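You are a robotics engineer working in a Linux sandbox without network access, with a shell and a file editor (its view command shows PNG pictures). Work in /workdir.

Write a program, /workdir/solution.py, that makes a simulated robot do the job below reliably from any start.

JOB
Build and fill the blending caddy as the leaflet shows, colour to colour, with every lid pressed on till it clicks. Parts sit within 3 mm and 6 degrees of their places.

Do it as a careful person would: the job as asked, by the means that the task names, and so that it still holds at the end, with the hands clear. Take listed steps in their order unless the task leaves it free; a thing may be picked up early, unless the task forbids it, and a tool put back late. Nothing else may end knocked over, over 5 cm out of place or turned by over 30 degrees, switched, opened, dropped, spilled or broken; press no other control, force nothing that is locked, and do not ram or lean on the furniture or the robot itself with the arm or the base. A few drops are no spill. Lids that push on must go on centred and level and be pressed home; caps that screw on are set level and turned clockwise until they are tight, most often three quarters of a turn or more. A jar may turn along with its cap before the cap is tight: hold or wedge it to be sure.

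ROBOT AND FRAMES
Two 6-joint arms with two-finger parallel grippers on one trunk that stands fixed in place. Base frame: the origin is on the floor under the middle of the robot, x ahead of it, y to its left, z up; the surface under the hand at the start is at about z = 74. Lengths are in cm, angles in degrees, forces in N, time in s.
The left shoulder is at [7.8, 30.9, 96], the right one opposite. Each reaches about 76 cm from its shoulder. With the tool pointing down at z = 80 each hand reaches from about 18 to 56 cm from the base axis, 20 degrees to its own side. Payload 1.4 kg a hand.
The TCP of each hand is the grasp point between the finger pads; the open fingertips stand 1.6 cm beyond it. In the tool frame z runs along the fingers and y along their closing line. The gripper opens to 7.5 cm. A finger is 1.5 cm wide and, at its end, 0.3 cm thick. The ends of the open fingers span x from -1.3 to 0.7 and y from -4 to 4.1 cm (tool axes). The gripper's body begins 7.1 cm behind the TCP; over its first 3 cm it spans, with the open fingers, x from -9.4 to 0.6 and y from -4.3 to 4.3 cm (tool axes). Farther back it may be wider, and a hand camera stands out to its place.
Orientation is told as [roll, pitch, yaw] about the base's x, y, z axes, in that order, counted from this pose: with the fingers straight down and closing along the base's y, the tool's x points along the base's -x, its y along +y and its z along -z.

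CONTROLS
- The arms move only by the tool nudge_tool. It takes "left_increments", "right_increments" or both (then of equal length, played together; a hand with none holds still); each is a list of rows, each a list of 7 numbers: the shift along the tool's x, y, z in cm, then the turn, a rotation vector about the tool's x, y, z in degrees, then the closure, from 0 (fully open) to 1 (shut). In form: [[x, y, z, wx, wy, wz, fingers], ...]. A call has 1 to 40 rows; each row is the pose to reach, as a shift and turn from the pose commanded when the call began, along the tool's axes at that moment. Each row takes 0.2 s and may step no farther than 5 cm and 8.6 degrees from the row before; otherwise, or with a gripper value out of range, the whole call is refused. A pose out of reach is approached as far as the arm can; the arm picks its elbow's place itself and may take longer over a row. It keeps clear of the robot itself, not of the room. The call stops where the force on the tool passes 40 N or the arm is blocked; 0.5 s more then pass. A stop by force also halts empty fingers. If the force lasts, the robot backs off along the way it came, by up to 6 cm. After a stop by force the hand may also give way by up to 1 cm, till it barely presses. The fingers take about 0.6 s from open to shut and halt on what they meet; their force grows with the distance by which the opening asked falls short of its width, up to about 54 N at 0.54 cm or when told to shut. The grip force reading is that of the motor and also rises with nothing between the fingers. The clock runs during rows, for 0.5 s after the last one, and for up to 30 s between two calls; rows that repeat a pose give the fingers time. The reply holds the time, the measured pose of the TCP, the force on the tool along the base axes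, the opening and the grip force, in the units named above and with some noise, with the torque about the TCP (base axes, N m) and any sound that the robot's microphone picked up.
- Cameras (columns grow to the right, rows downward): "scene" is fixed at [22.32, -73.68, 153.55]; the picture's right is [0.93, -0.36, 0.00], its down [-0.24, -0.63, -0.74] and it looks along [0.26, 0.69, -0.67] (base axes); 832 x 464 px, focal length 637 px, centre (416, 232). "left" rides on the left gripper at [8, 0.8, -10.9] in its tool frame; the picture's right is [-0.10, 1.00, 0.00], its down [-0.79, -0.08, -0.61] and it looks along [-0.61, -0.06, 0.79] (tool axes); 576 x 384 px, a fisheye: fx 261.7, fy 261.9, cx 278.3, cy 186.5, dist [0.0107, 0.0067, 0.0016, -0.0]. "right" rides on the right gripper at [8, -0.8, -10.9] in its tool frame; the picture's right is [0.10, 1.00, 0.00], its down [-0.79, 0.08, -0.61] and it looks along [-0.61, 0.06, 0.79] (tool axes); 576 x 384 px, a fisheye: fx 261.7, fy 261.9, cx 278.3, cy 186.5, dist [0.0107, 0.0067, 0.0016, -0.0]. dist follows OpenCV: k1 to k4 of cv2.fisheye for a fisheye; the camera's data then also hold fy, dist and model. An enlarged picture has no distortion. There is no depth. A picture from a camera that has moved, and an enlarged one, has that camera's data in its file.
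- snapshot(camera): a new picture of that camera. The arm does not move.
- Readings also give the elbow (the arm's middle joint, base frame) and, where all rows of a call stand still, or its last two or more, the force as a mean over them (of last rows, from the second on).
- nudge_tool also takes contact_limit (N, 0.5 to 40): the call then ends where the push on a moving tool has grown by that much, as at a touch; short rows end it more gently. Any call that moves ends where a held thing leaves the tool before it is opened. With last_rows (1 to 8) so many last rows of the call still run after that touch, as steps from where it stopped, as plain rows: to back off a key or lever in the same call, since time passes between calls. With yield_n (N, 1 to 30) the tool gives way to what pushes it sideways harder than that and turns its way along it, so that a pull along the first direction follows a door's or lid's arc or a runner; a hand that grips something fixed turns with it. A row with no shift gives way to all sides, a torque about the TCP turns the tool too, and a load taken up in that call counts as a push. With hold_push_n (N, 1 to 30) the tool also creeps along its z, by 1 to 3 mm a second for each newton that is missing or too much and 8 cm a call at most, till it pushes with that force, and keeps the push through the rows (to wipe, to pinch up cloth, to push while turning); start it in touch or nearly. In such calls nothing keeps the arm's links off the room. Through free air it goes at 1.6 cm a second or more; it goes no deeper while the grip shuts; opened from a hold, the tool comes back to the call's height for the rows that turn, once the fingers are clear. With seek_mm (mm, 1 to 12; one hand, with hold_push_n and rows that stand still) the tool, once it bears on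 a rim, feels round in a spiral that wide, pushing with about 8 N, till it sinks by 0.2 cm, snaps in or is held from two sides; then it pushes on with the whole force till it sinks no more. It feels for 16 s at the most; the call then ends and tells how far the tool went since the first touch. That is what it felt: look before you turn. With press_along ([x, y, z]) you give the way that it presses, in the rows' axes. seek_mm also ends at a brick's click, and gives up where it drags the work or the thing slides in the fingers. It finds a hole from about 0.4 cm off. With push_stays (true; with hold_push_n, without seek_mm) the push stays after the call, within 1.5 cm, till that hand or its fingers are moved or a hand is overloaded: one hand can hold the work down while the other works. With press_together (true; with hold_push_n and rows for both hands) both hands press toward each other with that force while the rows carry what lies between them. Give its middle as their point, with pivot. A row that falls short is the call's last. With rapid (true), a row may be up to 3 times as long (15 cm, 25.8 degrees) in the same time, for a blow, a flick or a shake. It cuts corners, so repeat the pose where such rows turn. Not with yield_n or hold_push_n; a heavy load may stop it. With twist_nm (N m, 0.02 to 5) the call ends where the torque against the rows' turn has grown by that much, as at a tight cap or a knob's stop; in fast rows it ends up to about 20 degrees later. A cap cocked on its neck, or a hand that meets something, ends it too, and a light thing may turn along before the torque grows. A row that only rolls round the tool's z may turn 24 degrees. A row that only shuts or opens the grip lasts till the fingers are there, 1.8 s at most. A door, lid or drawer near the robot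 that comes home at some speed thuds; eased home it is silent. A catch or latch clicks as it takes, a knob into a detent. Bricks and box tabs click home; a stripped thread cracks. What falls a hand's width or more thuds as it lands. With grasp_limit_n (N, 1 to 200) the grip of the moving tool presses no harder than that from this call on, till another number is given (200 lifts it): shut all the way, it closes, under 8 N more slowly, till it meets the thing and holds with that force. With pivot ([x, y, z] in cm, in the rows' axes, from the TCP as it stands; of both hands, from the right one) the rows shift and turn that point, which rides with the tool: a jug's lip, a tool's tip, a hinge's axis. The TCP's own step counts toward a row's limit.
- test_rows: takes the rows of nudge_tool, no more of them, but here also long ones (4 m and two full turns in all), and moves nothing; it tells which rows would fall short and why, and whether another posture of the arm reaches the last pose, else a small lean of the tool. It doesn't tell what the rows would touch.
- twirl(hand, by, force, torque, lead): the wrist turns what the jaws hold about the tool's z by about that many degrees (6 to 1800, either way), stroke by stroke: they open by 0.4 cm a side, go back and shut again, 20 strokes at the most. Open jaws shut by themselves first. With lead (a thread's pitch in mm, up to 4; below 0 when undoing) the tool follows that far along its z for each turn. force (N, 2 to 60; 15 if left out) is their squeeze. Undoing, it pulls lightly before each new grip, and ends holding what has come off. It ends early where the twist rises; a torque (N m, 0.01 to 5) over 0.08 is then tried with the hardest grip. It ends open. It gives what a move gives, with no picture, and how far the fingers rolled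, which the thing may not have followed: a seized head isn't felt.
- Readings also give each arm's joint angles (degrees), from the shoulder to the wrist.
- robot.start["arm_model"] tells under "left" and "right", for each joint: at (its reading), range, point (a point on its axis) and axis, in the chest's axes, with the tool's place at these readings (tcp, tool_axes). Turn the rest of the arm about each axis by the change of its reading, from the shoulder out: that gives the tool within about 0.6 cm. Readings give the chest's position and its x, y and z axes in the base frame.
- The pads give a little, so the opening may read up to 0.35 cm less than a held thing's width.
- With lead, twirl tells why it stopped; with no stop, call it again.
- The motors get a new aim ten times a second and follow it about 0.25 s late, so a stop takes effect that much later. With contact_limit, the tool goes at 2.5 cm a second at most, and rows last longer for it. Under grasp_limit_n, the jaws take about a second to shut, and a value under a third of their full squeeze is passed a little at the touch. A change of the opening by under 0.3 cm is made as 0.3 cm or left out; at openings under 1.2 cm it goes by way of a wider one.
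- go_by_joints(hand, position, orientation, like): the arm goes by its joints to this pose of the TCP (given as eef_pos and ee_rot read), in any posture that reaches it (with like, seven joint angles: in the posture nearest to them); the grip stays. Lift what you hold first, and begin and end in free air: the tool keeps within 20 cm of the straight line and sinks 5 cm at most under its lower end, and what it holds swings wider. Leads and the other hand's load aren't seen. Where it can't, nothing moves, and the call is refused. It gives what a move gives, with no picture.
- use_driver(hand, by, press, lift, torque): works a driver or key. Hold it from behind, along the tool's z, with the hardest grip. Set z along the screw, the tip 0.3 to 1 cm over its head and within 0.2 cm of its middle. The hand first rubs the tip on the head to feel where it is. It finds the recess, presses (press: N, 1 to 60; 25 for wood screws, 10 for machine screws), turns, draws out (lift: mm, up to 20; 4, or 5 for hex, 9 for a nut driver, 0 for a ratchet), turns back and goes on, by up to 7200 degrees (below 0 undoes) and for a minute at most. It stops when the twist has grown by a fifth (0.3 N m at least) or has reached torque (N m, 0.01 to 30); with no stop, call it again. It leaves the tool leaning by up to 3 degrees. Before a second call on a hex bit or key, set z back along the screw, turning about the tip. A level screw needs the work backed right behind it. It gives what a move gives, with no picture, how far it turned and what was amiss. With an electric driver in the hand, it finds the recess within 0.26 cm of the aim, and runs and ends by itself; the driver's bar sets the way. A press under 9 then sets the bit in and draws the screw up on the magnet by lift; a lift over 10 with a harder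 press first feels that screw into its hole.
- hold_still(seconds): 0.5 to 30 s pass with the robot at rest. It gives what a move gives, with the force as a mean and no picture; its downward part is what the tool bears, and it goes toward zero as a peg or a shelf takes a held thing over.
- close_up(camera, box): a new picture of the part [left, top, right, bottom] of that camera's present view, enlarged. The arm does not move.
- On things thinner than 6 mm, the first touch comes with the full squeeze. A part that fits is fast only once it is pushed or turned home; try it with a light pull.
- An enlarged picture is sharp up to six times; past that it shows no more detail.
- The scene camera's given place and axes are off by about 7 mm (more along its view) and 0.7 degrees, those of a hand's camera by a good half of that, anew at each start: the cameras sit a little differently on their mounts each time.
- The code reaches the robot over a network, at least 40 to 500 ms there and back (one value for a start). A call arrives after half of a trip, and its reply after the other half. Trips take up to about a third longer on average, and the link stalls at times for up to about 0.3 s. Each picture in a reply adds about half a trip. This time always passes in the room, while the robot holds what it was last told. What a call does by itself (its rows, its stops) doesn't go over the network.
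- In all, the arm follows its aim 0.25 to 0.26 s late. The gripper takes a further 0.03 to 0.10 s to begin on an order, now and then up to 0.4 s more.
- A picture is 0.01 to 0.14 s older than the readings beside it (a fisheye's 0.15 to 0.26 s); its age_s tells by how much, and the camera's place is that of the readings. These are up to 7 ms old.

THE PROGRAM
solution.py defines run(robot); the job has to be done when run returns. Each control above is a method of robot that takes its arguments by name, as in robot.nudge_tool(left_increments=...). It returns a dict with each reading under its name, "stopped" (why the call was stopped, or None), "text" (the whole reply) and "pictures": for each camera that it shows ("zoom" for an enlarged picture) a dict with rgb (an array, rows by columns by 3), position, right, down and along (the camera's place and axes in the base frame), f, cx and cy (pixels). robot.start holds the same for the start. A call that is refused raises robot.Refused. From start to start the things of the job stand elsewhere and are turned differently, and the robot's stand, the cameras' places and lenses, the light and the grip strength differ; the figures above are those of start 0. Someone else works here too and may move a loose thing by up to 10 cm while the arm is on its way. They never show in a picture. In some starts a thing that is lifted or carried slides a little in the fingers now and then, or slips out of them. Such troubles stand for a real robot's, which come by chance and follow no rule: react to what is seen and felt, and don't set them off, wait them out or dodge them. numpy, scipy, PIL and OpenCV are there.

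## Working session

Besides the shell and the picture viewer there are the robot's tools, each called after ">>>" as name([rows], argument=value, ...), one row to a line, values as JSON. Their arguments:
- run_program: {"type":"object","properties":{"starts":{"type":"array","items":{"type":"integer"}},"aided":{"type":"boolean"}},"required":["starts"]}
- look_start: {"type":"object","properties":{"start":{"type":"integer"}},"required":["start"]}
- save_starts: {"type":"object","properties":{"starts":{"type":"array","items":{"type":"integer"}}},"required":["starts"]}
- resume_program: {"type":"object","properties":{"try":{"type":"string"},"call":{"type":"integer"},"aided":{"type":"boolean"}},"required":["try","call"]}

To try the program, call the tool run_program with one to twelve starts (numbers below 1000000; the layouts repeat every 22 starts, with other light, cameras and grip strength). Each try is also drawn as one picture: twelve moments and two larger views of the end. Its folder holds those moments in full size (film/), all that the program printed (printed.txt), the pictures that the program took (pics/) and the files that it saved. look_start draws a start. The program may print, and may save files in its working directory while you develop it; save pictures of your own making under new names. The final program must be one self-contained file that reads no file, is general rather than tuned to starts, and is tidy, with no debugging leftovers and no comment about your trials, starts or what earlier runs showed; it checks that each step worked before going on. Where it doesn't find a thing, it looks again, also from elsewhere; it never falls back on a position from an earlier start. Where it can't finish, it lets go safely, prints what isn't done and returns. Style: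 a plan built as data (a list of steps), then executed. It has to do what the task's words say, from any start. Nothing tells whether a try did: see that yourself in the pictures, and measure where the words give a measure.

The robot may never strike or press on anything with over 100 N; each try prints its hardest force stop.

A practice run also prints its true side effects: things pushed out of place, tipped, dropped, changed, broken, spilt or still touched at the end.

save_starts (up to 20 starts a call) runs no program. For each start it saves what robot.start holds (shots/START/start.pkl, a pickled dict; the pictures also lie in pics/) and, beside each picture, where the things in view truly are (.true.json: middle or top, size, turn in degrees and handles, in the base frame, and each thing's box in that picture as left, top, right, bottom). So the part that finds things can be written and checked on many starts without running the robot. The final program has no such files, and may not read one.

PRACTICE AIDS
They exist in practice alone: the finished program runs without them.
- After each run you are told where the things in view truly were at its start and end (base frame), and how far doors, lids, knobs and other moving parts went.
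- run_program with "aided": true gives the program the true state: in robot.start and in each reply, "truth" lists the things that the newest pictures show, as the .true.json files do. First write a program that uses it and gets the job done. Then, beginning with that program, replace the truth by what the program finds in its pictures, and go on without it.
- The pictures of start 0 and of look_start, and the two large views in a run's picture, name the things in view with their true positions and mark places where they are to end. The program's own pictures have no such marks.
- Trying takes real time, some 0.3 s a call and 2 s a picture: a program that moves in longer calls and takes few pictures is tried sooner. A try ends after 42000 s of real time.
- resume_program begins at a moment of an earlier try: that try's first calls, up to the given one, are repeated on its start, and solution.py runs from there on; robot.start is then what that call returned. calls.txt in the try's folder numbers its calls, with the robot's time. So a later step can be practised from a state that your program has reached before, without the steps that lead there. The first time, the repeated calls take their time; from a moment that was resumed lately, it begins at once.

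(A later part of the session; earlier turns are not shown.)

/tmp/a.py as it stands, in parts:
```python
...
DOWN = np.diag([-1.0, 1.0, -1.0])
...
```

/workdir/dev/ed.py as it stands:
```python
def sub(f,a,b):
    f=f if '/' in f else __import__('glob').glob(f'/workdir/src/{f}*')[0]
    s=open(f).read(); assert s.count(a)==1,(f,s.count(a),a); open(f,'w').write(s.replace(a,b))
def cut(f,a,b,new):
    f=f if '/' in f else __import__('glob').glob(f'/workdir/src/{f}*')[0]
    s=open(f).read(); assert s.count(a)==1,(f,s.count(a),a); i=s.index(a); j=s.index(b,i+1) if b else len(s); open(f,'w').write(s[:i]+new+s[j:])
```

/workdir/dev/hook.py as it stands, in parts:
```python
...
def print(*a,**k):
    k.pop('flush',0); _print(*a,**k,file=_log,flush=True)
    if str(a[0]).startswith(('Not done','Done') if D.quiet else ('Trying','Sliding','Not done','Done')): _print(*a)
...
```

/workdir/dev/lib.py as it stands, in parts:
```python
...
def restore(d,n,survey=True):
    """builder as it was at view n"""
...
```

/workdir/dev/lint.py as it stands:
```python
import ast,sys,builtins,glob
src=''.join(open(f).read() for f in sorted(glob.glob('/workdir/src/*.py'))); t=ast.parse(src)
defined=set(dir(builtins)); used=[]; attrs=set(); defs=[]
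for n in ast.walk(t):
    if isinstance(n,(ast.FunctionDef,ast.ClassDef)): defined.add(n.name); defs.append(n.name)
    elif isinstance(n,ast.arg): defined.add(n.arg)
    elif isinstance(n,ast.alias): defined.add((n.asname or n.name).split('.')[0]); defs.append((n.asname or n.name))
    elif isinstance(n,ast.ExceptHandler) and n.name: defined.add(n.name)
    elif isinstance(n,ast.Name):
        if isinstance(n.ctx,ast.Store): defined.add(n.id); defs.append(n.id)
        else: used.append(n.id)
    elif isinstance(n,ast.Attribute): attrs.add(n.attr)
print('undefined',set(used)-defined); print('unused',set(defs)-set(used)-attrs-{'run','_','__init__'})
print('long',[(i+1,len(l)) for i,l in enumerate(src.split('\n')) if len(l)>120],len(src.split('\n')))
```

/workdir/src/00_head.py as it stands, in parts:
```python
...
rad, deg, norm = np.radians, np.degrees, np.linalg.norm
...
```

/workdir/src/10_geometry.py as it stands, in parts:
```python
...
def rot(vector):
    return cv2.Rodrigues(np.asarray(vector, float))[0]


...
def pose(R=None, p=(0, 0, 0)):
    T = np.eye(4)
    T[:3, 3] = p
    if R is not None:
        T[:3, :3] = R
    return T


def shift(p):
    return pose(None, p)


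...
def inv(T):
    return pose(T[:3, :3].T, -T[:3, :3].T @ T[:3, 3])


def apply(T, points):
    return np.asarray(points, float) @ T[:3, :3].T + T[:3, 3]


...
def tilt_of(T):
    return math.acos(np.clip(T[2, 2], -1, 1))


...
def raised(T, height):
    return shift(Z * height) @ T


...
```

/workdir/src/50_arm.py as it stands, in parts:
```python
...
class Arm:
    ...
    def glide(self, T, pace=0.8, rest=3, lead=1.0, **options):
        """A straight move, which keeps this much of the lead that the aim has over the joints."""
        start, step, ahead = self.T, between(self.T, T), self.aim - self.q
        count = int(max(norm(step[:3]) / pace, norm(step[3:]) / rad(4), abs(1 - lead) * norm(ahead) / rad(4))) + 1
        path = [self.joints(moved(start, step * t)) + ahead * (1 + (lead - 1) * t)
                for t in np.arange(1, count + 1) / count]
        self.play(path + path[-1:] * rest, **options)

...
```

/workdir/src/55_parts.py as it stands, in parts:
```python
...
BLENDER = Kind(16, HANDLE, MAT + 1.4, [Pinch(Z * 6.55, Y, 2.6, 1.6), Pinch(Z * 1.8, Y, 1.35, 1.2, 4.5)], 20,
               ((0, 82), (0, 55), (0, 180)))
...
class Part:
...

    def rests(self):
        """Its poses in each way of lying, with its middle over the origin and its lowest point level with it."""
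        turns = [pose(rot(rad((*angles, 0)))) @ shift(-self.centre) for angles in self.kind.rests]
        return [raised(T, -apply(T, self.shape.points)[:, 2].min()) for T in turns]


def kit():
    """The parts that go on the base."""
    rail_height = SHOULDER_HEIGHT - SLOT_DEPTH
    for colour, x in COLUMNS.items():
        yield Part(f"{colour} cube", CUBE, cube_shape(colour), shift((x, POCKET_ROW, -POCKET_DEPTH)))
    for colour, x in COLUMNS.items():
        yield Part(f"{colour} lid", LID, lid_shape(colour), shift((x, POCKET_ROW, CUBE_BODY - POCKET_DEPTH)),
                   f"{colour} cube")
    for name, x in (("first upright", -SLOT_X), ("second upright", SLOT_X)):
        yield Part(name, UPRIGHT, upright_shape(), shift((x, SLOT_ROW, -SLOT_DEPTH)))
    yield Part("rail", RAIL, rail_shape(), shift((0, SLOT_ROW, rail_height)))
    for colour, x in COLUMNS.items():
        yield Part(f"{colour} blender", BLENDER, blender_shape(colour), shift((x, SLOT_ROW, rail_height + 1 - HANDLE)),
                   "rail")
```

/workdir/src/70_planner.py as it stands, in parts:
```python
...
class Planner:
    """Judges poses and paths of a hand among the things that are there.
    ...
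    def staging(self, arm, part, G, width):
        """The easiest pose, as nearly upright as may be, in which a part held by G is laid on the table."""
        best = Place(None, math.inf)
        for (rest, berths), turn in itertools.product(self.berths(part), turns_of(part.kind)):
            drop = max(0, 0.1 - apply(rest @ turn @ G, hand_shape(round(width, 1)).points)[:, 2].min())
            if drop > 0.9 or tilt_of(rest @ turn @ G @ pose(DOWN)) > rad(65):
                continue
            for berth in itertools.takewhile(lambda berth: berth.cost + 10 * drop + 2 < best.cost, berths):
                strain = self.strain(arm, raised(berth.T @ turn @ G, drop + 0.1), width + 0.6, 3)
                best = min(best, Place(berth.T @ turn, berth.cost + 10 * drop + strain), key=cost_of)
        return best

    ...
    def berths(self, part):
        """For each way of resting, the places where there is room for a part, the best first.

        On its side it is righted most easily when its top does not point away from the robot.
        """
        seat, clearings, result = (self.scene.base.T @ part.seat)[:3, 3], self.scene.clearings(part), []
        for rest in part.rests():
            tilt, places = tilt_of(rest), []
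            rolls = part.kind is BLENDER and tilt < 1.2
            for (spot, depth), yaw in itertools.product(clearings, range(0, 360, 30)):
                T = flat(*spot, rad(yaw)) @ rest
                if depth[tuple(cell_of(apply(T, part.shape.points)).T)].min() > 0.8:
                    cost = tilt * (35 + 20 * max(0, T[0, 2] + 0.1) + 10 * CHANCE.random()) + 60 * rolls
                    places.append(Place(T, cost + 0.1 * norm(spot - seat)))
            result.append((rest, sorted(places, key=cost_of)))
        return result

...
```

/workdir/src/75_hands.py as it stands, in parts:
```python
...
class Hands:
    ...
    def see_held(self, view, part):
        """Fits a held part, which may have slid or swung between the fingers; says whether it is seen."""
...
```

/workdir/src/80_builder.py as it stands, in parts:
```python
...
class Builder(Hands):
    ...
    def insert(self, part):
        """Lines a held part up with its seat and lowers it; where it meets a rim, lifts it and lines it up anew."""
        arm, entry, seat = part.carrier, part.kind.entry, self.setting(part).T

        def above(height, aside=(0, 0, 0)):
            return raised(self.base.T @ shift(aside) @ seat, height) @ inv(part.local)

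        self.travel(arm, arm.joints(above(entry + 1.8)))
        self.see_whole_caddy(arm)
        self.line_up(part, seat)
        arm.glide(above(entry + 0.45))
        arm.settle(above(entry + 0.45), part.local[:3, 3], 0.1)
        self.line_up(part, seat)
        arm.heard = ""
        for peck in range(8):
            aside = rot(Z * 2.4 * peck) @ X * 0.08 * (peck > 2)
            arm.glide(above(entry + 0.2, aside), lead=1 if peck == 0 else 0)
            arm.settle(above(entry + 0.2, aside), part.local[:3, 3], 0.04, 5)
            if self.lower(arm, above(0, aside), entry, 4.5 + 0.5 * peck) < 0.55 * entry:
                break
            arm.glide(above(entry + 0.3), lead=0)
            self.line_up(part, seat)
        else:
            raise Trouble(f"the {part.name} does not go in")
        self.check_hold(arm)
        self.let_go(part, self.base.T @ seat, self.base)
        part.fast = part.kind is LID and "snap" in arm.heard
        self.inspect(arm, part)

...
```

>>> run_program(starts=[22,26,29,30,32,33,36,37], aided=true)

```text
start 22: the program ran to its end; ended at 1538 s after 804 calls; force stops 0; side effects: none; picture: runs/025_start22/film.png
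truly, at the start (base frame, cm): caddy base middle [52.0, 0.7, 75.0], turned -89.0 degrees; pink ink cube middle [50.4, 25.3, 75.9], turned 83.0 degrees; pink mini blender middle [56.5, -30.9, 80.0], turned -90.0 degrees; orange ink cube middle [41.2, 36.4, 75.9], turned 30.0 degrees; orange mini blender middle [56.5, -17.1, 80.0], turned -90.0 degrees; yellow ink cube middle [56.1, 32.3, 75.9], turned -114.0 degrees; yellow mini blender middle [56.5, -35.5, 80.0], turned -90.0 degrees; teal ink cube middle [37.5, 21.4, 75.9], turned -100.0 degrees; teal mini blender middle [56.5, -21.7, 80.0], turned -90.0 degrees; purple ink cube middle [47.5, 37.3, 75.9], turned 176.0 degrees; purple mini blender middle [56.5, -26.3, 80.0], turned -90.0 degrees; wooden upright middle [47.5, -20.3, 79.3], turned -90.0 degrees; wooden upright middle [47.5, -32.3, 79.3], turned -90.0 degrees; tool rail middle [39.2, -26.3, 76.2], turned -90.0 degrees; pink lid middle [52.8, 17.7, 75.4], turned 115.0 degrees; orange lid middle [43.3, 20.4, 75.4], turned 145.0 degrees
truly, at the end (base frame, cm): caddy base middle [33.6, 1.1, 75.0], turned -87.0 degrees; pink ink cube middle [30.4, 9.3, 76.4], turned 93.0 degrees; pink mini blender middle [36.5, 9.6, 81.8], turned -29.0 degrees; orange ink cube middle [30.6, 5.2, 76.4], turned -87.0 degrees; orange mini blender middle [36.9, 5.5, 81.8], turned -58.0 degrees; yellow ink cube middle [30.8, 0.9, 76.4], turned -177.0 degrees; yellow mini blender middle [37.0, 1.2, 81.8], turned -42.0 degrees; teal ink cube middle [30.9, -3.2, 76.4], turned -177.0 degrees; teal mini blender middle [37.1, -2.8, 81.8], turned -42.0 degrees; purple ink cube middle [31.1, -7.5, 76.4], turned 3.0 degrees; purple mini blender middle [37.4, -7.1, 81.8], turned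 -72.0 degrees; wooden upright middle [37.5, -9.9, 79.1], turned -87.0 degrees; wooden upright middle [36.4, 12.4, 79.1], turned -87.0 degrees; tool rail middle [37.0, 1.3, 82.8], turned -87.0 degrees; pink lid middle [30.4, 9.3, 77.4], turned 93.0 degrees; orange lid middle [30.6, 5.2, 77.4], turned 93.0 degrees
Done: the caddy is built and filled.

start 26: the program ran to its end; ended at 1995 s after 1012 calls; force stops 0; side effects: none; picture: runs/025_start26/film.png
truly, at the start (base frame, cm): caddy base middle [49.6, -3.8, 75.0], turned -97.0 degrees; pink ink cube middle [51.5, 36.9, 75.9], turned -68.0 degrees; pink mini blender middle [57.3, -43.5, 80.0], turned -97.0 degrees; orange ink cube middle [38.5, 29.6, 75.9], turned -10.0 degrees; orange mini blender middle [59.1, -29.8, 80.0], turned -97.0 degrees; yellow ink cube middle [41.9, 15.4, 75.9], turned -113.0 degrees; yellow mini blender middle [56.7, -48.1, 80.0], turned -97.0 degrees; teal ink cube middle [44.5, 35.4, 75.9], turned -163.0 degrees; teal mini blender middle [58.5, -34.4, 80.0], turned -97.0 degrees; purple ink cube middle [34.5, 23.9, 75.5], turned 18.0 degrees; purple mini blender middle [57.9, -39.0, 80.0], turned -97.0 degrees; wooden upright middle [49.7, -31.9, 79.3], turned -97.0 degrees; wooden upright middle [48.2, -43.8, 79.3], turned -97.0 degrees; tool rail middle [40.7, -36.7, 76.2], turned -97.0 degrees; pink lid middle [54.1, 15.1, 75.4], turned -130.0 degrees; orange lid middle [37.0, 38.0, 75.1], turned 106.0 degrees
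truly, at the end (base frame, cm): caddy base middle [32.5, -4.0, 75.0], turned -90.0 degrees; pink ink cube middle [29.6, 4.3, 76.4], turned -179.0 degrees; pink mini blender middle [35.9, 4.5, 81.8], turned -117.0 degrees; orange ink cube middle [29.6, 0.2, 76.4], turned -90.0 degrees; orange mini blender middle [35.9, 0.2, 81.8], turned -43.0 degrees; yellow ink cube middle [29.7, -4.1, 76.4], turned -179.0 degrees; yellow mini blender middle [36.0, -4.1, 81.8], turned -64.0 degrees; teal ink cube middle [29.6, -8.3, 76.4], turned -179.0 degrees; teal mini blender middle [35.8, -8.2, 81.8], turned -76.0 degrees; purple ink cube middle [29.7, -12.5, 76.4], turned 1.0 degrees; purple mini blender middle [36.0, -12.5, 81.8], turned -97.0 degrees; wooden upright middle [35.8, 7.2, 79.1], turned -90.0 degrees; wooden upright middle [36.0, -15.2, 79.1], turned -89.0 degrees; tool rail middle [35.9, -3.9, 82.8], turned 90.0 degrees; pink lid middle [29.6, 4.3, 77.4], turned 1.0 degrees; orange lid middle [29.6, 0.2, 77.4], turned 0.0 degrees
Done: the caddy is built and filled.

start 29: the program ran to its end; ended at 1230 s after 716 calls; force stops 0; side effects: bc cheek1 is still touched; picture: runs/025_start29/film.png
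truly, at the start (base frame, cm): caddy base middle [47.3, 7.2, 75.0], turned -92.0 degrees; pink ink cube middle [53.3, 48.5, 75.8], turned 39.0 degrees; pink mini blender middle [52.5, -33.8, 80.0], turned -104.0 degrees; orange ink cube middle [36.6, 39.2, 75.9], turned 45.0 degrees; orange mini blender middle [56.0, -20.4, 80.0], turned -104.0 degrees; yellow ink cube middle [51.0, 38.3, 75.9], turned -86.0 degrees; yellow mini blender middle [51.4, -38.3, 80.0], turned -104.0 degrees; teal ink cube middle [30.9, 22.8, 75.8], turned 44.0 degrees; teal mini blender middle [54.8, -24.9, 80.0], turned -104.0 degrees; purple ink cube middle [28.0, 39.0, 75.0], turned -102.0 degrees; purple mini blender middle [53.7, -29.4, 80.0], turned -104.0 degrees; wooden upright middle [46.4, -21.3, 79.3], turned -104.0 degrees; wooden upright middle [43.5, -32.9, 79.3], turned -104.0 degrees; tool rail middle [36.9, -25.1, 76.2], turned -104.0 degrees; pink lid middle [54.3, 27.2, 75.4], turned -97.0 degrees; orange lid middle [43.5, 26.0, 75.4], turned -85.0 degrees
truly, at the end (base frame, cm): caddy base middle [31.5, 1.9, 75.0], turned -78.0 degrees; pink ink cube middle [26.9, 9.6, 76.4], turned -78.0 degrees; pink mini blender middle [52.5, -33.8, 80.0], turned -104.0 degrees; orange ink cube middle [27.8, 5.4, 76.4], turned -78.0 degrees; orange mini blender middle [56.0, -20.4, 80.0], turned -104.0 degrees; yellow ink cube middle [28.7, 1.4, 76.4], turned -77.0 degrees; yellow mini blender middle [51.4, -38.3, 80.0], turned -104.0 degrees; teal ink cube middle [29.5, -2.7, 76.4], turned -78.0 degrees; teal mini blender middle [54.8, -24.9, 80.0], turned -104.0 degrees; purple ink cube middle [30.5, -6.9, 76.4], turned 102.0 degrees; purple mini blender middle [53.7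, -29.4, 80.0], turned -104.0 degrees; wooden upright middle [32.4, 13.6, 79.1], turned -78.0 degrees; wooden upright middle [41.8, -4.8, 92.2], turned 4.0 degrees; tool rail middle [36.9, -25.1, 76.2], turned -104.0 degrees; pink lid middle [26.9, 9.6, 77.4], turned -168.0 degrees; orange lid middle [27.8, 5.4, 77.4], turned -168.0 degrees
Not done STEP stand the second upright in its slot
Not done STEP take the hands clear
Not done: stand the second upright in its slot; lay the rail on the uprights; hang the pink blender in the rail; hang the orange blender in the rail; hang the yellow blender in the rail; hang the teal blender in the rail; hang the purple blender in the rail; look the caddy over; take the hands clear

start 30: the program ran to its end; ended at 2341 s after 1071 calls; force stops 0; side effects: none; picture: runs/025_start30/film.png
truly, at the start (base frame, cm): caddy base middle [39.8, -1.9, 75.0], turned -164.0 degrees; pink ink cube middle [34.7, 43.4, 75.7], turned -24.0 degrees; pink mini blender middle [45.8, -36.7, 80.0], turned -105.0 degrees; orange ink cube middle [26.9, 38.7, 75.9], turned -66.0 degrees; orange mini blender middle [49.4, -23.3, 80.0], turned -105.0 degrees; yellow ink cube middle [39.8, 40.5, 75.9], turned 89.0 degrees; yellow mini blender middle [44.6, -41.1, 80.0], turned -105.0 degrees; teal ink cube middle [29.9, 21.1, 75.9], turned -96.0 degrees; teal mini blender middle [48.2, -27.8, 80.0], turned -105.0 degrees; purple ink cube middle [28.6, 29.5, 75.9], turned 149.0 degrees; purple mini blender middle [47.0, -32.2, 80.0], turned -105.0 degrees; wooden upright middle [39.9, -24.1, 79.3], turned -105.0 degrees; wooden upright middle [36.7, -35.7, 79.3], turned -105.0 degrees; tool rail middle [30.3, -27.7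, 76.2], turned -105.0 degrees; pink lid middle [47.1, 22.0, 75.4], turned -128.0 degrees; orange lid middle [39.4, 18.1, 75.4], turned 4.0 degrees
truly, at the end (base frame, cm): caddy base middle [36.3, -3.5, 75.0], turned -164.0 degrees; pink ink cube middle [43.6, 1.6, 76.4], turned -164.0 degrees; pink mini blender middle [45.3, -4.3, 81.8], turned -66.0 degrees; orange ink cube middle [39.4, 0.5, 76.4], turned -74.0 degrees; orange mini blender middle [41.4, -5.3, 81.8], turned -90.0 degrees; yellow ink cube middle [35.4, -0.7, 76.4], turned 16.0 degrees; yellow mini blender middle [37.3, -6.5, 81.8], turned -43.0 degrees; teal ink cube middle [31.4, -1.9, 76.4], turned -164.0 degrees; teal mini blender middle [33.2, -7.7, 81.8], turned -59.0 degrees; purple ink cube middle [27.4, -3.1, 76.4], turned 16.0 degrees; purple mini blender middle [29.2, -8.8, 81.8], turned -59.0 degrees; wooden upright middle [26.5, -9.7, 79.1], turned -164.0 degrees; wooden upright middle [48.0, -3.5, 79.1], turned 16.0 degrees; tool rail middle [37.2, -6.6, 82.8], turned -164.0 degrees; pink lid middle [43.6, 1.6, 77.4], turned 106.0 degrees; orange lid middle [39.4, 0.5, 77.4], turned 16.0 degrees
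Done: the caddy is built and filled.

start 32: the program ran to its end; ended at 2122 s after 1169 calls; force stops 0; side effects: none; picture: runs/025_start32/film.png
truly, at the start (base frame, cm): caddy base middle [49.1, 1.7, 75.0], turned -102.0 degrees; pink ink cube middle [47.9, 24.6, 75.9], turned -100.0 degrees; pink mini blender middle [51.5, -30.9, 80.0], turned -90.0 degrees; orange ink cube middle [43.5, 39.1, 75.9], turned 94.0 degrees; orange mini blender middle [51.5, -17.1, 80.0], turned -90.0 degrees; yellow ink cube middle [53.7, 33.7, 75.9], turned -89.0 degrees; yellow mini blender middle [51.5, -35.5, 80.0], turned -90.0 degrees; teal ink cube middle [40.7, 21.4, 75.9], turned 101.0 degrees; teal mini blender middle [51.5, -21.7, 80.0], turned -90.0 degrees; purple ink cube middle [30.1, 35.2, 75.0], turned -87.0 degrees; purple mini blender middle [51.5, -26.3, 80.0], turned -90.0 degrees; wooden upright middle [42.5, -20.3, 79.3], turned -90.0 degrees; wooden upright middle [42.5, -32.3, 79.3], turned -90.0 degrees; tool rail middle [34.2, -26.3, 76.2], turned -90.0 degrees; pink lid middle [55.6, 19.7, 75.4], turned 126.0 degrees; orange lid middle [36.8, 26.7, 75.4], turned 173.0 degrees
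truly, at the end (base frame, cm): caddy base middle [30.9, 1.2, 75.0], turned -87.0 degrees; pink ink cube middle [27.6, 9.4, 76.4], turned 93.0 degrees; pink mini blender middle [33.7, 9.8, 81.8], turned -12.0 degrees; orange ink cube middle [27.8, 5.3, 76.4], turned 3.0 degrees; orange mini blender middle [34.1, 5.7, 81.8], turned -4.0 degrees; yellow ink cube middle [28.0, 1.1, 76.4], turned -177.0 degrees; yellow mini blender middle [34.3, 1.5, 81.8], turned -33.0 degrees; teal ink cube middle [28.2, -3.2, 76.4], turned 3.0 degrees; teal mini blender middle [34.5, -2.7, 81.8], turned -58.0 degrees; purple ink cube middle [28.4, -7.4, 76.4], turned 93.0 degrees; purple mini blender middle [34.7, -7.0, 81.8], turned -79.0 degrees; wooden upright middle [33.6, 12.6, 79.1], turned -87.0 degrees; wooden upright middle [34.8, -9.8, 79.1], turned -87.0 degrees; tool rail middle [34.2, 1.4, 82.8], turned 93.0 degrees; pink lid middle [27.6, 9.4, 77.4], turned 3.0 degrees; orange lid middle [27.8, 5.3, 77.4], turned 93.0 degrees
Done: the caddy is built and filled.

start 33: the program ran to its end; ended at 1789 s after 876 calls; force stops 0; side effects: none; picture: runs/025_start33/film.png
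truly, at the start (base frame, cm): caddy base middle [49.7, 11.6, 75.0], turned -82.0 degrees; pink ink cube middle [43.0, 37.3, 75.9], turned -86.0 degrees; pink mini blender middle [52.2, -25.3, 80.0], turned -96.0 degrees; orange ink cube middle [31.3, 44.7, 75.9], turned 79.0 degrees; orange mini blender middle [53.5, -11.6, 80.0], turned -96.0 degrees; yellow ink cube middle [54.1, 39.2, 75.9], turned -117.0 degrees; yellow mini blender middle [51.7, -29.9, 80.0], turned -96.0 degrees; teal ink cube middle [35.7, 30.3, 75.9], turned -46.0 degrees; teal mini blender middle [53.1, -16.2, 80.0], turned -96.0 degrees; purple ink cube middle [36.5, 43.4, 75.9], turned 166.0 degrees; purple mini blender middle [52.6, -20.8, 80.0], turned -96.0 degrees; wooden upright middle [44.2, -13.9, 79.3], turned -96.0 degrees; wooden upright middle [43.1, -25.9, 79.3], turned -96.0 degrees; tool rail middle [35.4, -19.1, 76.2], turned -96.0 degrees; pink lid middle [33.8, 36.5, 75.4], turned 126.0 degrees; orange lid middle [30.3, 51.8, 75.2], turned -128.0 degrees
truly, at the end (base frame, cm): caddy base middle [31.6, 8.1, 75.0], turned -80.0 degrees; pink ink cube middle [27.3, 15.9, 76.4], turned -80.0 degrees; pink mini blender middle [33.6, 17.0, 81.8], turned 18.0 degrees; orange ink cube middle [28.1, 11.8, 76.4], turned 9.0 degrees; orange mini blender middle [34.1, 13.0, 81.8], turned -71.0 degrees; yellow ink cube middle [28.7, 7.6, 76.4], turned 99.0 degrees; yellow mini blender middle [34.8, 8.8, 81.8], turned -32.0 degrees; teal ink cube middle [29.4, 3.5, 76.4], turned -170.0 degrees; teal mini blender middle [35.6, 4.6, 81.8], turned -62.0 degrees; purple ink cube middle [30.1, -0.7, 76.4], turned 100.0 degrees; purple mini blender middle [36.3, 0.4, 81.8], turned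 -84.0 degrees; wooden upright middle [33.0, 19.8, 79.1], turned -80.0 degrees; wooden upright middle [36.7, -2.3, 79.1], turned -80.0 degrees; tool rail middle [34.9, 8.7, 82.8], turned -80.0 degrees; pink lid middle [27.3, 15.9, 77.4], turned 100.0 degrees; orange lid middle [28.1, 11.8, 77.4], turned 100.0 degrees
Done: the caddy is built and filled.

start 36: the program ran to its end; ended at 1830 s after 904 calls; force stops 0; side effects: none; picture: runs/025_start36/film.png
truly, at the start (base frame, cm): caddy base middle [44.3, 12.6, 75.0], turned -88.0 degrees; pink ink cube middle [43.0, 37.3, 75.9], turned -86.0 degrees; pink mini blender middle [49.2, -26.5, 80.0], turned -109.0 degrees; orange ink cube middle [28.5, 42.7, 75.0], turned 134.0 degrees; orange mini blender middle [53.6, -13.4, 80.0], turned -109.0 degrees; yellow ink cube middle [50.0, 37.1, 75.9], turned 23.0 degrees; yellow mini blender middle [47.7, -30.8, 80.0], turned -109.0 degrees; teal ink cube middle [37.1, 32.0, 75.9], turned 118.0 degrees; teal mini blender middle [52.2, -17.8, 80.0], turned -109.0 degrees; purple ink cube middle [36.3, 43.1, 75.9], turned 59.0 degrees; purple mini blender middle [50.7, -22.1, 80.0], turned -109.0 degrees; wooden upright middle [44.1, -13.6, 79.3], turned -109.0 degrees; wooden upright middle [40.2, -24.9, 79.3], turned -109.0 degrees; tool rail middle [34.3, -16.6, 76.2], turned -109.0 degrees; pink lid middle [48.6, 29.0, 75.4], turned 19.0 degrees; orange lid middle [43.0, 31.3, 75.4], turned -87.0 degrees
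truly, at the end (base frame, cm): caddy base middle [28.6, 10.1, 75.0], turned -89.0 degrees; pink ink cube middle [25.5, 18.5, 76.4], turned -89.0 degrees; pink mini blender middle [31.9, 18.7, 81.8], turned -38.0 degrees; orange ink cube middle [25.5, 14.3, 76.4], turned 91.0 degrees; orange mini blender middle [31.9, 14.5, 81.8], turned -45.0 degrees; yellow ink cube middle [25.7, 10.1, 76.4], turned 1.0 degrees; yellow mini blender middle [31.9, 10.2, 81.8], turned -37.0 degrees; teal ink cube middle [25.8, 5.9, 76.4], turned 1.0 degrees; teal mini blender middle [32.1, 6.0, 81.8], turned -72.0 degrees; purple ink cube middle [25.8, 1.8, 76.4], turned -89.0 degrees; purple mini blender middle [32.1, 1.8, 81.8], turned -39.0 degrees; wooden upright middle [31.7, 21.4, 79.1], turned -89.0 degrees; wooden upright middle [32.1, -1.0, 79.1], turned -89.0 degrees; tool rail middle [31.9, 10.2, 82.8], turned -89.0 degrees; pink lid middle [25.5, 18.5, 77.4], turned 0.0 degrees; orange lid middle [25.5, 14.3, 77.4], turned -89.0 degrees
Done: the caddy is built and filled.

start 37: the program ran to its end; ended at 1635 s after 914 calls; force stops 1, the hardest at 48 N; side effects: none; picture: runs/025_start37/film.png
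truly, at the start (base frame, cm): caddy base middle [46.4, 6.8, 75.0], turned -85.0 degrees; pink ink cube middle [43.1, 31.8, 75.9], turned -82.0 degrees; pink mini blender middle [51.4, -25.6, 80.0], turned -91.0 degrees; orange ink cube middle [35.6, 38.3, 75.9], turned 68.0 degrees; orange mini blender middle [51.6, -11.8, 80.0], turned -91.0 degrees; yellow ink cube middle [51.8, 32.3, 75.9], turned -30.0 degrees; yellow mini blender middle [51.3, -30.2, 80.0], turned -91.0 degrees; teal ink cube middle [38.4, 25.0, 75.9], turned 4.0 degrees; teal mini blender middle [51.5, -16.4, 80.0], turned -91.0 degrees; purple ink cube middle [29.1, 42.5, 75.6], turned 46.0 degrees; purple mini blender middle [51.4, -21.0, 80.0], turned -91.0 degrees; wooden upright middle [42.6, -14.8, 79.3], turned -91.0 degrees; wooden upright middle [42.3, -26.8, 79.3], turned -91.0 degrees; tool rail middle [34.1, -20.7, 76.2], turned -91.0 degrees; pink lid middle [53.9, 24.3, 75.4], turned -147.0 degrees; orange lid middle [43.5, 25.8, 75.4], turned -83.0 degrees
truly, at the end (base frame, cm): caddy base middle [28.9, 6.5, 75.0], turned -87.0 degrees; pink ink cube middle [25.6, 14.8, 76.4], turned -86.0 degrees; pink mini blender middle [31.7, 15.3, 81.8], turned -51.0 degrees; orange ink cube middle [25.8, 10.6, 76.4], turned 3.0 degrees; orange mini blender middle [32.1, 11.1, 81.8], turned -67.0 degrees; yellow ink cube middle [26.0, 6.4, 76.4], turned -86.0 degrees; yellow mini blender middle [32.1, 6.8, 81.8], turned -51.0 degrees; teal ink cube middle [26.2, 2.2, 76.4], turned -177.0 degrees; teal mini blender middle [32.4, 2.5, 81.8], turned -68.0 degrees; purple ink cube middle [26.4, -2.0, 76.4], turned 3.0 degrees; purple mini blender middle [32.7, -1.6, 81.8], turned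 -67.0 degrees; wooden upright middle [32.9, -4.4, 79.1], turned -87.0 degrees; wooden upright middle [31.6, 17.9, 79.1], turned -87.0 degrees; tool rail middle [32.2, 6.8, 82.8], turned -87.0 degrees; pink lid middle [25.6, 14.8, 77.4], turned -177.0 degrees; orange lid middle [25.8, 10.6, 77.4], turned -177.0 degrees
Done: the caddy is built and filled.
```

```bash
cd /workdir; python dev/drops.py 025 2>&1 | tail -50; awk '/pick second upright/{f=1} f' runs/025_start29/log.txt | head -50 | cut -c1-190; grep -n -B8 -A4 "passed\|40 N" runs/025_start37/log.txt | cut -c1-200 | head -40
```

```text
025_start22 END t=1538 real=1814 cpu=160
         73 purple cube OK  !s(0.79 t7/T0)kI
         162 teal lid OK  !skIP
025_start26 END t=1995 real=2315 cpu=312
         63 teal cube OK  !s(0.82 t7/T0)kI
         222 first upright OK  !s(0.71 t98/T0)kLkI
    real 260 second upright OK  s(0.92 t22/T0)(0.94 t1/T0)kI
         284 rail OK  !s(1.00 t1/T180)kI
         309 pblender OK  !
         382 purple blender OK  !s(0.82 t0/T0)kI
025_start29 END t=1230 real=1362 cpu=139
         39 yellow cube OK  !s(0.91 t2/T0)kI
         63 teal cube OK  !s(0.83 t9/T0)kI
         107 plid OK  !
         179 teal lid OK  !skIP
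         233 first upright OK  !s(0.91 t89/T0)kLkI
         264 second upright BAD !s(0.91 t107/T108)kL!L!L!L!L!L!L!L!L!L!L!
025_start30 END t=2341 real=2654 cpu=219
         128 yellow lid OK  !skI
         195 first upright OK  !s(0.96 t5/T5)kI
         227 second upright OK  !s(0.92 t90/T0)kLkLkLkLkI!LkI
025_start32 END t=2122 real=2557 cpu=267
    real 10 pcube OK  
         160 teal lid OK  !skIP
         349 rail OK  !s(0.92 t1/T0)kI
         388 orange blender OK  !s(1.00 t80/T0)kI
025_start33 END t=1789 real=2072 cpu=212
         54 teal cube OK  !s(0.92 t37/T35)kI
         259 pblender OK  !
025_start36 END t=1830 real=2098 cpu=184
         109 orange lid OK  !s(1.00 t1/T0)kIP
         181 purple lid OK  !skIP
         211 first upright OK  !I!L!I
         244 second upright OK  !s(0.77 t3/T0)kI
    real 275 rail OK  s(0.98 t5/T5)kI
025_start37 END t=1635 real=1937 cpu=214
         61 teal cube OK  !s(0.77 t3/T0)kI
         229 second upright OK  !I!LkI
         264 rail OK  !s(0.96 t1/T1)kI
pick second upright t=1090 real=1205 cpu=119
   grip set 0.2 cpu 4.0 right pitch 0 width 0.98 open 2.4 cost 0.5 at [ 42.22 -33.74  75.02] tilt 0
    v112 loose 0.96/152 [0.2 1.3 -1.6|-0.4 -0.0 0.2]
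    v113 held 1.00/99 [1.1 0.7 0.1|-0.4 0.7 0.1]
insert second upright t=1116 real=1233 cpu=124
DROP second upright from [35.67 -9.01 81.76] at 18 of 19
Trying to stand the second upright in its slot: TEST DROP.
search second upright t=1128 real=1244 cpu=124
    v114 recognise second upright 0.91/137 at [40.34 -5.73 76.15] tilt 107 cpu 2.7 TRUE [32.4, 13.6, 79.1] tilt 0 TRUE [41.9, -5.0, 75.8] tilt 108
    v115 recognise second upright 0.89/98 at [ 38.07 -17.31  76.7 ] tilt 96 cpu 3.2 TRUE [32.4, 13.6, 79.1] tilt 0 TRUE [41.9, -5.0, 75.8] tilt 108
    v116 recognise second upright 0.92/174 at [40.5  -5.52 75.97] tilt 108 cpu 2.8 TRUE [32.4, 13.6, 79.1] tilt 0 TRUE [41.9, -5.0, 75.8] tilt 108
pick second upright t=1144 real=1268 cpu=134
   grip REGRIP set inf cpu 4.4 right pitch 103 width 4.39 open 5.0 cost 2.9 at [36.94 -6.08 77.18] tilt 108
    v117 loose 0.97/167 [-1.4 -1.1 2.5|0.3 0.2 0.6]
    v118 held 0.96/143 [-2.9 0.4 -4.4|-0.3 -0.4 0.3]
lay_down second upright t=1174 real=1297 cpu=139
Trying to stand the second upright in its slot: there is no room to lay the second upright down.
lay_down second upright t=1179 real=1303 cpu=139
Trying to stand the second upright in its slot: there is no room to lay the second upright down.
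lay_down second upright t=1184 real=1308 cpu=139
Trying to stand the second upright in its slot: there is no room to lay the second upright down.
lay_down second upright t=1188 real=1314 cpu=139
Trying to stand the second upright in its slot: there is no room to lay the second upright down.
   !play a pose is out of reach
lay_down second upright t=1192 real=1318 cpu=139
Trying to stand the second upright in its slot: there is no room to lay the second upright down.
   !play a pose is out of reach
lay_down second upright t=1196 real=1322 cpu=139
Trying to stand the second upright in its slot: there is no room to lay the second upright down.
   !play a pose is out of reach
lay_down second upright t=1200 real=1327 cpu=139
Trying to stand the second upright in its slot: there is no room to lay the second upright down.
   !play a pose is out of reach
lay_down second upright t=1203 real=1331 cpu=139
Trying to stand the second upright in its slot: there is no room to lay the second upright down.
   !play a pose is out of reach
lay_down second upright t=1207 real=1335 cpu=139
Trying to stand the second upright in its slot: there is no room to lay the second upright down.
   !play a pose is out of reach
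lay_down second upright t=1211 real=1339 cpu=139
Trying to stand the second upright in its slot: there is no room to lay the second upright down.
   !play a pose is out of reach
lay_down second upright t=1215 real=1344 cpu=139
Trying to stand the second upright in its slot: there is no room to lay the second upright down.
   !play a pose is out of reach
Not done STEP stand the second upright in its slot
lay_down second upright t=1218 real=1348 cpu=139
Trying to take the hands clear: there is no room to lay the second upright down.
   !play a pose is out of reach
lay_down second upright t=1222 real=1352 cpu=139
231-insert second upright t=997 real=1134 cpu=105
232-    v105 caddy 0.94/493 [-4.6 0.1 -0.5|-0.5 -0.5 -0.8]
233-    v106 held 0.85/90 [-1.6 -2.0 8.3|0.6 -2.8 -0.5]
234-    v106 caddy 0.95/143 [-0.2 -0.1 -0.4|-0.1 0.4 -0.0]
235-   line [6.3 4.2 26.4|2.2 -0.6 1.6]  TRUE [ 4.3   7.97 13.  ] yaw 1 tilt 1
236-    v107 held 0.88/89 [-2.8 -2.4 -0.1|1.8 -1.6 -0.3]
237-    v107 caddy 0.91/102 [-5.1 -1.5 -4.7|0.5 1.1 0.0]
238-   line [5.1 3.9 25.4|2.0 -2.9 0.2]  TRUE [ 2.25  7.08 13.  ] yaw 0 tilt 3
239:   !play stopped in row 3 (right hand): the force on the tool passed its limit at 48 N (the readings are from after the stop); the commanded pose is now the measured one
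240:Trying to stand the second upright in its slot: stopped in row 3 (right hand): the force on the tool passed its limit at 48 N (the readings are from after the stop); the commanded pose is now the 
241-lay_down second upright t=1013 real=1162 cpu=106
242-    v108 held 0.98/90 [-6.4 3.4 3.3|-1.5 -0.3 0.9]
243-   lower -0.01 of 0.00 [-0.4 -0.5 -0.1|-0.1 0.2 -0.1] F [-3.  -2.1  4.7]
244-pick second upright t=1037 real=1192 cpu=106
```

```bash
cd /workdir/dev; cat > e34.py <<'E'
from ed import *
cut('55','    def rests(self):','def kit():','''    def resting(self, R):
        """Its pose when turned by R, with its middle over the origin and its lowest point level with it."""
        T = pose(R) @ shift(-self.centre)
        return raised(T, -apply(T, self.shape.points)[:, 2].min())

    def rests(self):
        return [self.resting(rot(rad((*angles, 0)))) for angles in self.kind.rests]


''')
sub('70','''            if drop > 0.9 or tilt_of(rest @ turn @ G @ pose(DOWN)) > rad(65):''','''            if drop > 0.9 / self.care or tilt_of(rest @ turn @ G @ pose(DOWN)) > rad(65):''')
sub('70','''        On its side it is righted most easily when its top does not point away from the robot.
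''','''        On its side it is righted most easily when its top does not point away from the robot.
        As a last resort, a held part is put down just as it hangs in the hand.
''')
sub('70','''        for rest in part.rests():
            tilt, places = tilt_of(rest), []
            rolls = part.kind is BLENDER and tilt < 1.2
''','''        rests = [(rest, 60 * (part.kind is BLENDER and tilt_of(rest) < 1.2)) for rest in part.rests()]
        if isinstance(part.carrier, Arm):
            rests.append((part.resting(DOWN @ part.local[:3, :3]), 200))
        for rest, risk in rests:
            tilt, places = tilt_of(rest), []
''')
sub('70','+ 60 * rolls','+ risk')
sub('80','''        arm.glide(above(entry + 0.45))
''','''        arm.glide(above(entry + 0.45), contact_limit=22)
''')
sub('80','''lead=1 if peck == 0 else 0)''','''lead=1 if peck == 0 else 0, contact_limit=22)''')
E
python e34.py; python lint.py; python - <<'E'
from lib import *
B,v=restore('025_start29',118); p=B.scene.parts['second upright']; a=B.arm
f=B.see_held(v,p); s=Planner(B.scene,care=.4).staging(a,p,inv(p.local),4.3); print(s.cost,s.T[:3,3],deg(tilt_of(s.T)))
E
cd ..; cat runs/02[45]*/log.txt | grep "^Trying\|^Sliding" | grep -v "TEST DROP" | sed 's/pink\|orange\|yellow\|teal\|purple\|first\|second/X/g; s/[0-9]\+/N/g' | cut -c1-150 | sort | uniq -c | sort -rn
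```

```text
undefined set()
unused set()
long [] 2091
72.05729794001508 [ 55.9   -13.291  74.49 ] 90.0
     11 Trying to stand the X upright in its slot: there is no room to lay the X upright down.
     11 Trying to press the X lid on: there is no way to take the X lid to its place.
      9 Trying to stand the X upright in its slot: stopped in row N (right hand): the force on the tool changed by as much as was asked; the commanded pose no
      9 Trying to set the X ink cube in its pocket: there is no way to take the X cube to its place.
      6 Trying to lay the rail on the uprights: the rail is not where it was.
      4 Trying to take the hands clear: there is no room to lay the X upright down.
      4 Trying to lay the rail on the uprights: there is no way to take the rail to its place.
      3 Trying to stand the X upright in its slot: the X upright has shifted in the hand.
      2 Trying to stand the X upright in its slot: the X upright does not go in.
      2 Trying to stand the X upright in its slot: stopped in row N (right hand): the held thing left the tool; the commanded pose is now the measured one.
      2 Trying to set the X ink cube in its pocket: the X cube is not where it was.
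      2 Trying to set the X ink cube in its pocket: stopped in row N (left hand): the held thing left the tool; the commanded pose is now the measured one.
      2 Trying to press the X lid on: the fingers stopped at N.N cm instead of N.N.
      2 Trying to press the X lid on: the X lid is not where it was.
      2 Trying to lay the rail on the uprights: the rail sits awry.
      2 Sliding the base: the base is not where it was.
      1 Trying to stand the X upright in its slot: the base is not where it was.
      1 Trying to stand the X upright in its slot: the X upright is not seen in the hand.
      1 Trying to stand the X upright in its slot: stopped in row N (right hand): the force on the tool passed its limit at N N (the readings are from after t
      1 Trying to set the X ink cube in its pocket: the fingers stopped at N.N cm instead of N.N.
      1 Trying to press the X lid on: there is no clear way for the arm.
      1 Trying to press the X lid on: the X lid is not in its place.
      1 Trying to press the X lid on: a pose is out of reach.
      1 Trying to lay the rail on the uprights: the rail is not to be found.
      1 Trying to lay the rail on the uprights: stopped in row N (right hand): the held thing left the tool; the commanded pose is now the measured one.
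      1 Trying to hang the X blender in the rail: stopped in row N (right hand): the force on the tool changed by as much as was asked; the commanded pose now
      1 Sliding the base: stopped in row N (right hand): the held thing left the tool; the commanded pose is now the measured one.
```

```bash
cd /workdir; grep -B7 -A6 "rail sits awry" runs/02[45]*/log.txt | cut -c6-175; grep -B4 "fingers stopped" runs/02[45]*/log.txt | cut -c6-175;  grep -B6 "does not go in" runs/02[45]*/log.txt | cut -c6-175
```

```text
024_start9/log.txt-   line [-4.3 -1.5 24.5|0.1 -1.8 1.9]  TRUE [-2.92 -1.88 24.  ] yaw 2 tilt 1
024_start9/log.txt-    v120 held 0.96/214 [0.3 -0.0 0.1|-0.0 0.1 0.1]
024_start9/log.txt-    v120 caddy 0.93/268 [0.5 0.0 -0.1|-0.2 -0.1 0.0]
024_start9/log.txt-   line [1.4 -0.4 15.9|-0.5 -0.5 -0.3]  TRUE [ 3.12 -1.09 16.  ] yaw -1 tilt 1
024_start9/log.txt-   lower 0.49 of 1.20 [-1.2 -0.3 4.9|0.1 0.1 0.0] F [2.1 0.9 7.9]
024_start9/log.txt-    v121 caddy 0.92/288 [-0.4 -0.0 -0.3|0.0 0.0 0.1]
024_start9/log.txt-   v121 seated 0.88/280 [0.0 0.8 4.6|0.1 -2.8 0.1]  TRUE [ 3.12 -1.09  6.  ] yaw 0 tilt 3
024_start9/log.txt:Trying to lay the rail on the uprights: the rail sits awry.
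024_start9/log.txt-pick rail t=1228 real=1599 cpu=125
024_start9/log.txt-   grip set 2.0 cpu 0.8 right pitch 2 width 4.19 open 5.1 cost 0.8 at [38.41 -4.33 83.14] tilt 3
024_start9/log.txt-    v122 loose 0.97/337 [-0.3 -0.1 1.1|-0.3 0.5 0.2]
024_start9/log.txt-    v123 held 0.93/235 [0.8 -0.0 0.1|-0.0 0.2 -0.3]
024_start9/log.txt-insert rail t=1245 real=1618 cpu=126
024_start9/log.txt-    v124 caddy 0.90/275 [1.2 -1.3 -1.2|-0.2 -0.2 -0.4]

025_start30/log.txt-   lower 1.20 of 1.20 [-1.5 -0.7 12.0|-0.2 0.2 0.3] F [1.2 0.7 7.2]
025_start30/log.txt-    v133 held 0.96/238 [-0.3 -0.3 -0.1|0.1 0.4 -0.0]
025_start30/log.txt-    v133 caddy 0.68/208 [0.2 -0.9 -0.2|-0.3 0.3 0.2]
025_start30/log.txt-   line [-1.2 -1.8 15.5|-0.3 0.2 0.2]  TRUE [-0.38 -1.68 15.  ] yaw 0 tilt 1
025_start30/log.txt-   lower 0.53 of 1.20 [0.7 -0.4 5.3|-0.1 -0.2 -0.2] F [ 0.2 -0.3 10.2]
025_start30/log.txt-    v134 caddy 0.72/244 [1.3 -0.9 0.7|0.1 0.1 -0.1]
025_start30/log.txt-   v134 seated 0.99/321 [2.3 1.0 7.1|-1.5 3.1 0.0]  TRUE [-2.03 -0.17  6.  ] yaw 0 tilt 3
025_start30/log.txt:Trying to lay the rail on the uprights: the rail sits awry.
025_start30/log.txt-pick rail t=1747 real=1914 cpu=125
025_start30/log.txt-   grip set 1.9 cpu 1.1 right pitch -7 width 4.19 open 5.6 cost 1.6 at [37.27 -7.41 83.08] tilt 4
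025_start30/log.txt-    v135 loose 0.97/333 [-1.1 -0.3 0.1|-0.3 0.4 0.1]
025_start30/log.txt-    v136 held 0.94/221 [-1.1 -0.1 -0.9|0.0 -0.1 0.1]
025_start30/log.txt-insert rail t=1765 real=1932 cpu=126
025_start30/log.txt-    v137 caddy 0.66/189 [-1.2 0.1 0.7|-0.2 -0.0 0.1]
024_start3/log.txt-   grip set 2.4 cpu 2.7 left pitch -14 width 3.3 open 3.9 cost 4.2 at [47.9   4.65 76.82] tilt 29
024_start3/log.txt-    v68 loose 0.99/167 [2.7 -0.4 0.6|-2.5 -0.8 -0.5]
024_start3/log.txt-   grip set 1.4 cpu 3.1 left pitch 16 width 3.3 open 3.9 cost 3.6 at [48.17  4.61 76.88] tilt 31
024_start3/log.txt-    v69 loose 0.99/189 [-0.5 1.3 1.0|0.8 1.0 -0.5]
024_start3/log.txt:Trying to press the orange lid on: the fingers stopped at 1.0 cm instead of 3.3.

024_start3/log.txt-    v81 recognise yellow lid 0.94/179 at [49.65 46.55 74.84] tilt 15 cpu 0.5 
024_start3/log.txt-pick yellow lid t=809 real=982 cpu=92
024_start3/log.txt-   grip set 1.3 cpu 2.1 left pitch 7 width 3.3 open 4.2 cost 3.1 at [49.65 46.41 74.31] tilt 15
024_start3/log.txt-    v82 loose 1.00/190 [-0.9 1.2 3.2|-2.7 0.0 -0.8]
024_start3/log.txt:Trying to press the yellow lid on: the fingers stopped at 1.0 cm instead of 3.3.

024_start6/log.txt-    v26 recognise orange cube 0.90/224 at [31.45 49.16 75.72] tilt 18 cpu 2.9 TRUE [30.1, 49.5, 75.7] tilt 19
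024_start6/log.txt-    v26 loose 0.87/217 [2.6 -2.0 1.0|2.7 -16.6 -23.8]
024_start6/log.txt-   grip set 0.5 cpu 1.0 left pitch -6 width 3.3 open 4.7 cost 0.7 at [31.67 49.15 75.05] tilt 19
024_start6/log.txt-    v27 loose 0.98/244 [-0.5 1.8 0.4|0.5 0.2 0.6]
024_start6/log.txt:Trying to set the orange ink cube in its pocket: the fingers stopped at 0.0 cm instead of 3.3.
025_start32/log.txt-    v103 caddy 0.77/97 [-0.7 -0.4 -0.5|-0.1 -0.0 -0.2]
025_start32/log.txt-   line [-0.6 -0.3 12.0|1.4 -0.2 0.3]  TRUE [-0.48 -1.07 12.  ] yaw 0 tilt 1
025_start32/log.txt-   lower 0.97 of 1.30 [-0.0 -0.7 9.7|-0.1 0.2 -0.1] F [-1.3 -1.8  9.7]
025_start32/log.txt-    v104 held 1.00/102 [0.1 -0.4 -0.3|0.1 0.1 -0.1]
025_start32/log.txt-    v104 caddy 0.94/120 [0.1 0.1 0.3|0.1 0.1 -0.1]
025_start32/log.txt-   line [-1.1 -4.2 11.7|0.0 -0.1 0.4]  TRUE [-0.64 -4.07 13.  ] yaw 0 tilt 1
025_start32/log.txt:Trying to stand the first upright in its slot: the first upright does not go in.

025_start32/log.txt-    v123 caddy 0.94/103 [-0.2 -0.5 0.1|-0.2 0.1 -0.2]
025_start32/log.txt-   line [-1.0 -0.2 12.4|0.5 0.3 0.3]  TRUE [-1.16 -0.76 13.  ] yaw 0 tilt 0
025_start32/log.txt-   lower 1.12 of 1.30 [-0.1 0.2 11.2|0.1 -0.1 -0.1] F [ 2.7  0.4 11.5]
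025_start32/log.txt-    v124 held 1.00/134 [0.4 -0.1 0.5|0.0 0.2 0.2]
025_start32/log.txt-    v124 caddy 0.73/45 [0.4 0.0 0.1|-0.1 0.1 -0.0]
025_start32/log.txt-   line [-0.5 -3.8 12.3|-0.1 -0.0 0.1]  TRUE [-0.32 -3.8  13.  ] yaw 0 tilt 1
025_start32/log.txt:Trying to stand the second upright in its slot: the second upright does not go in.
```

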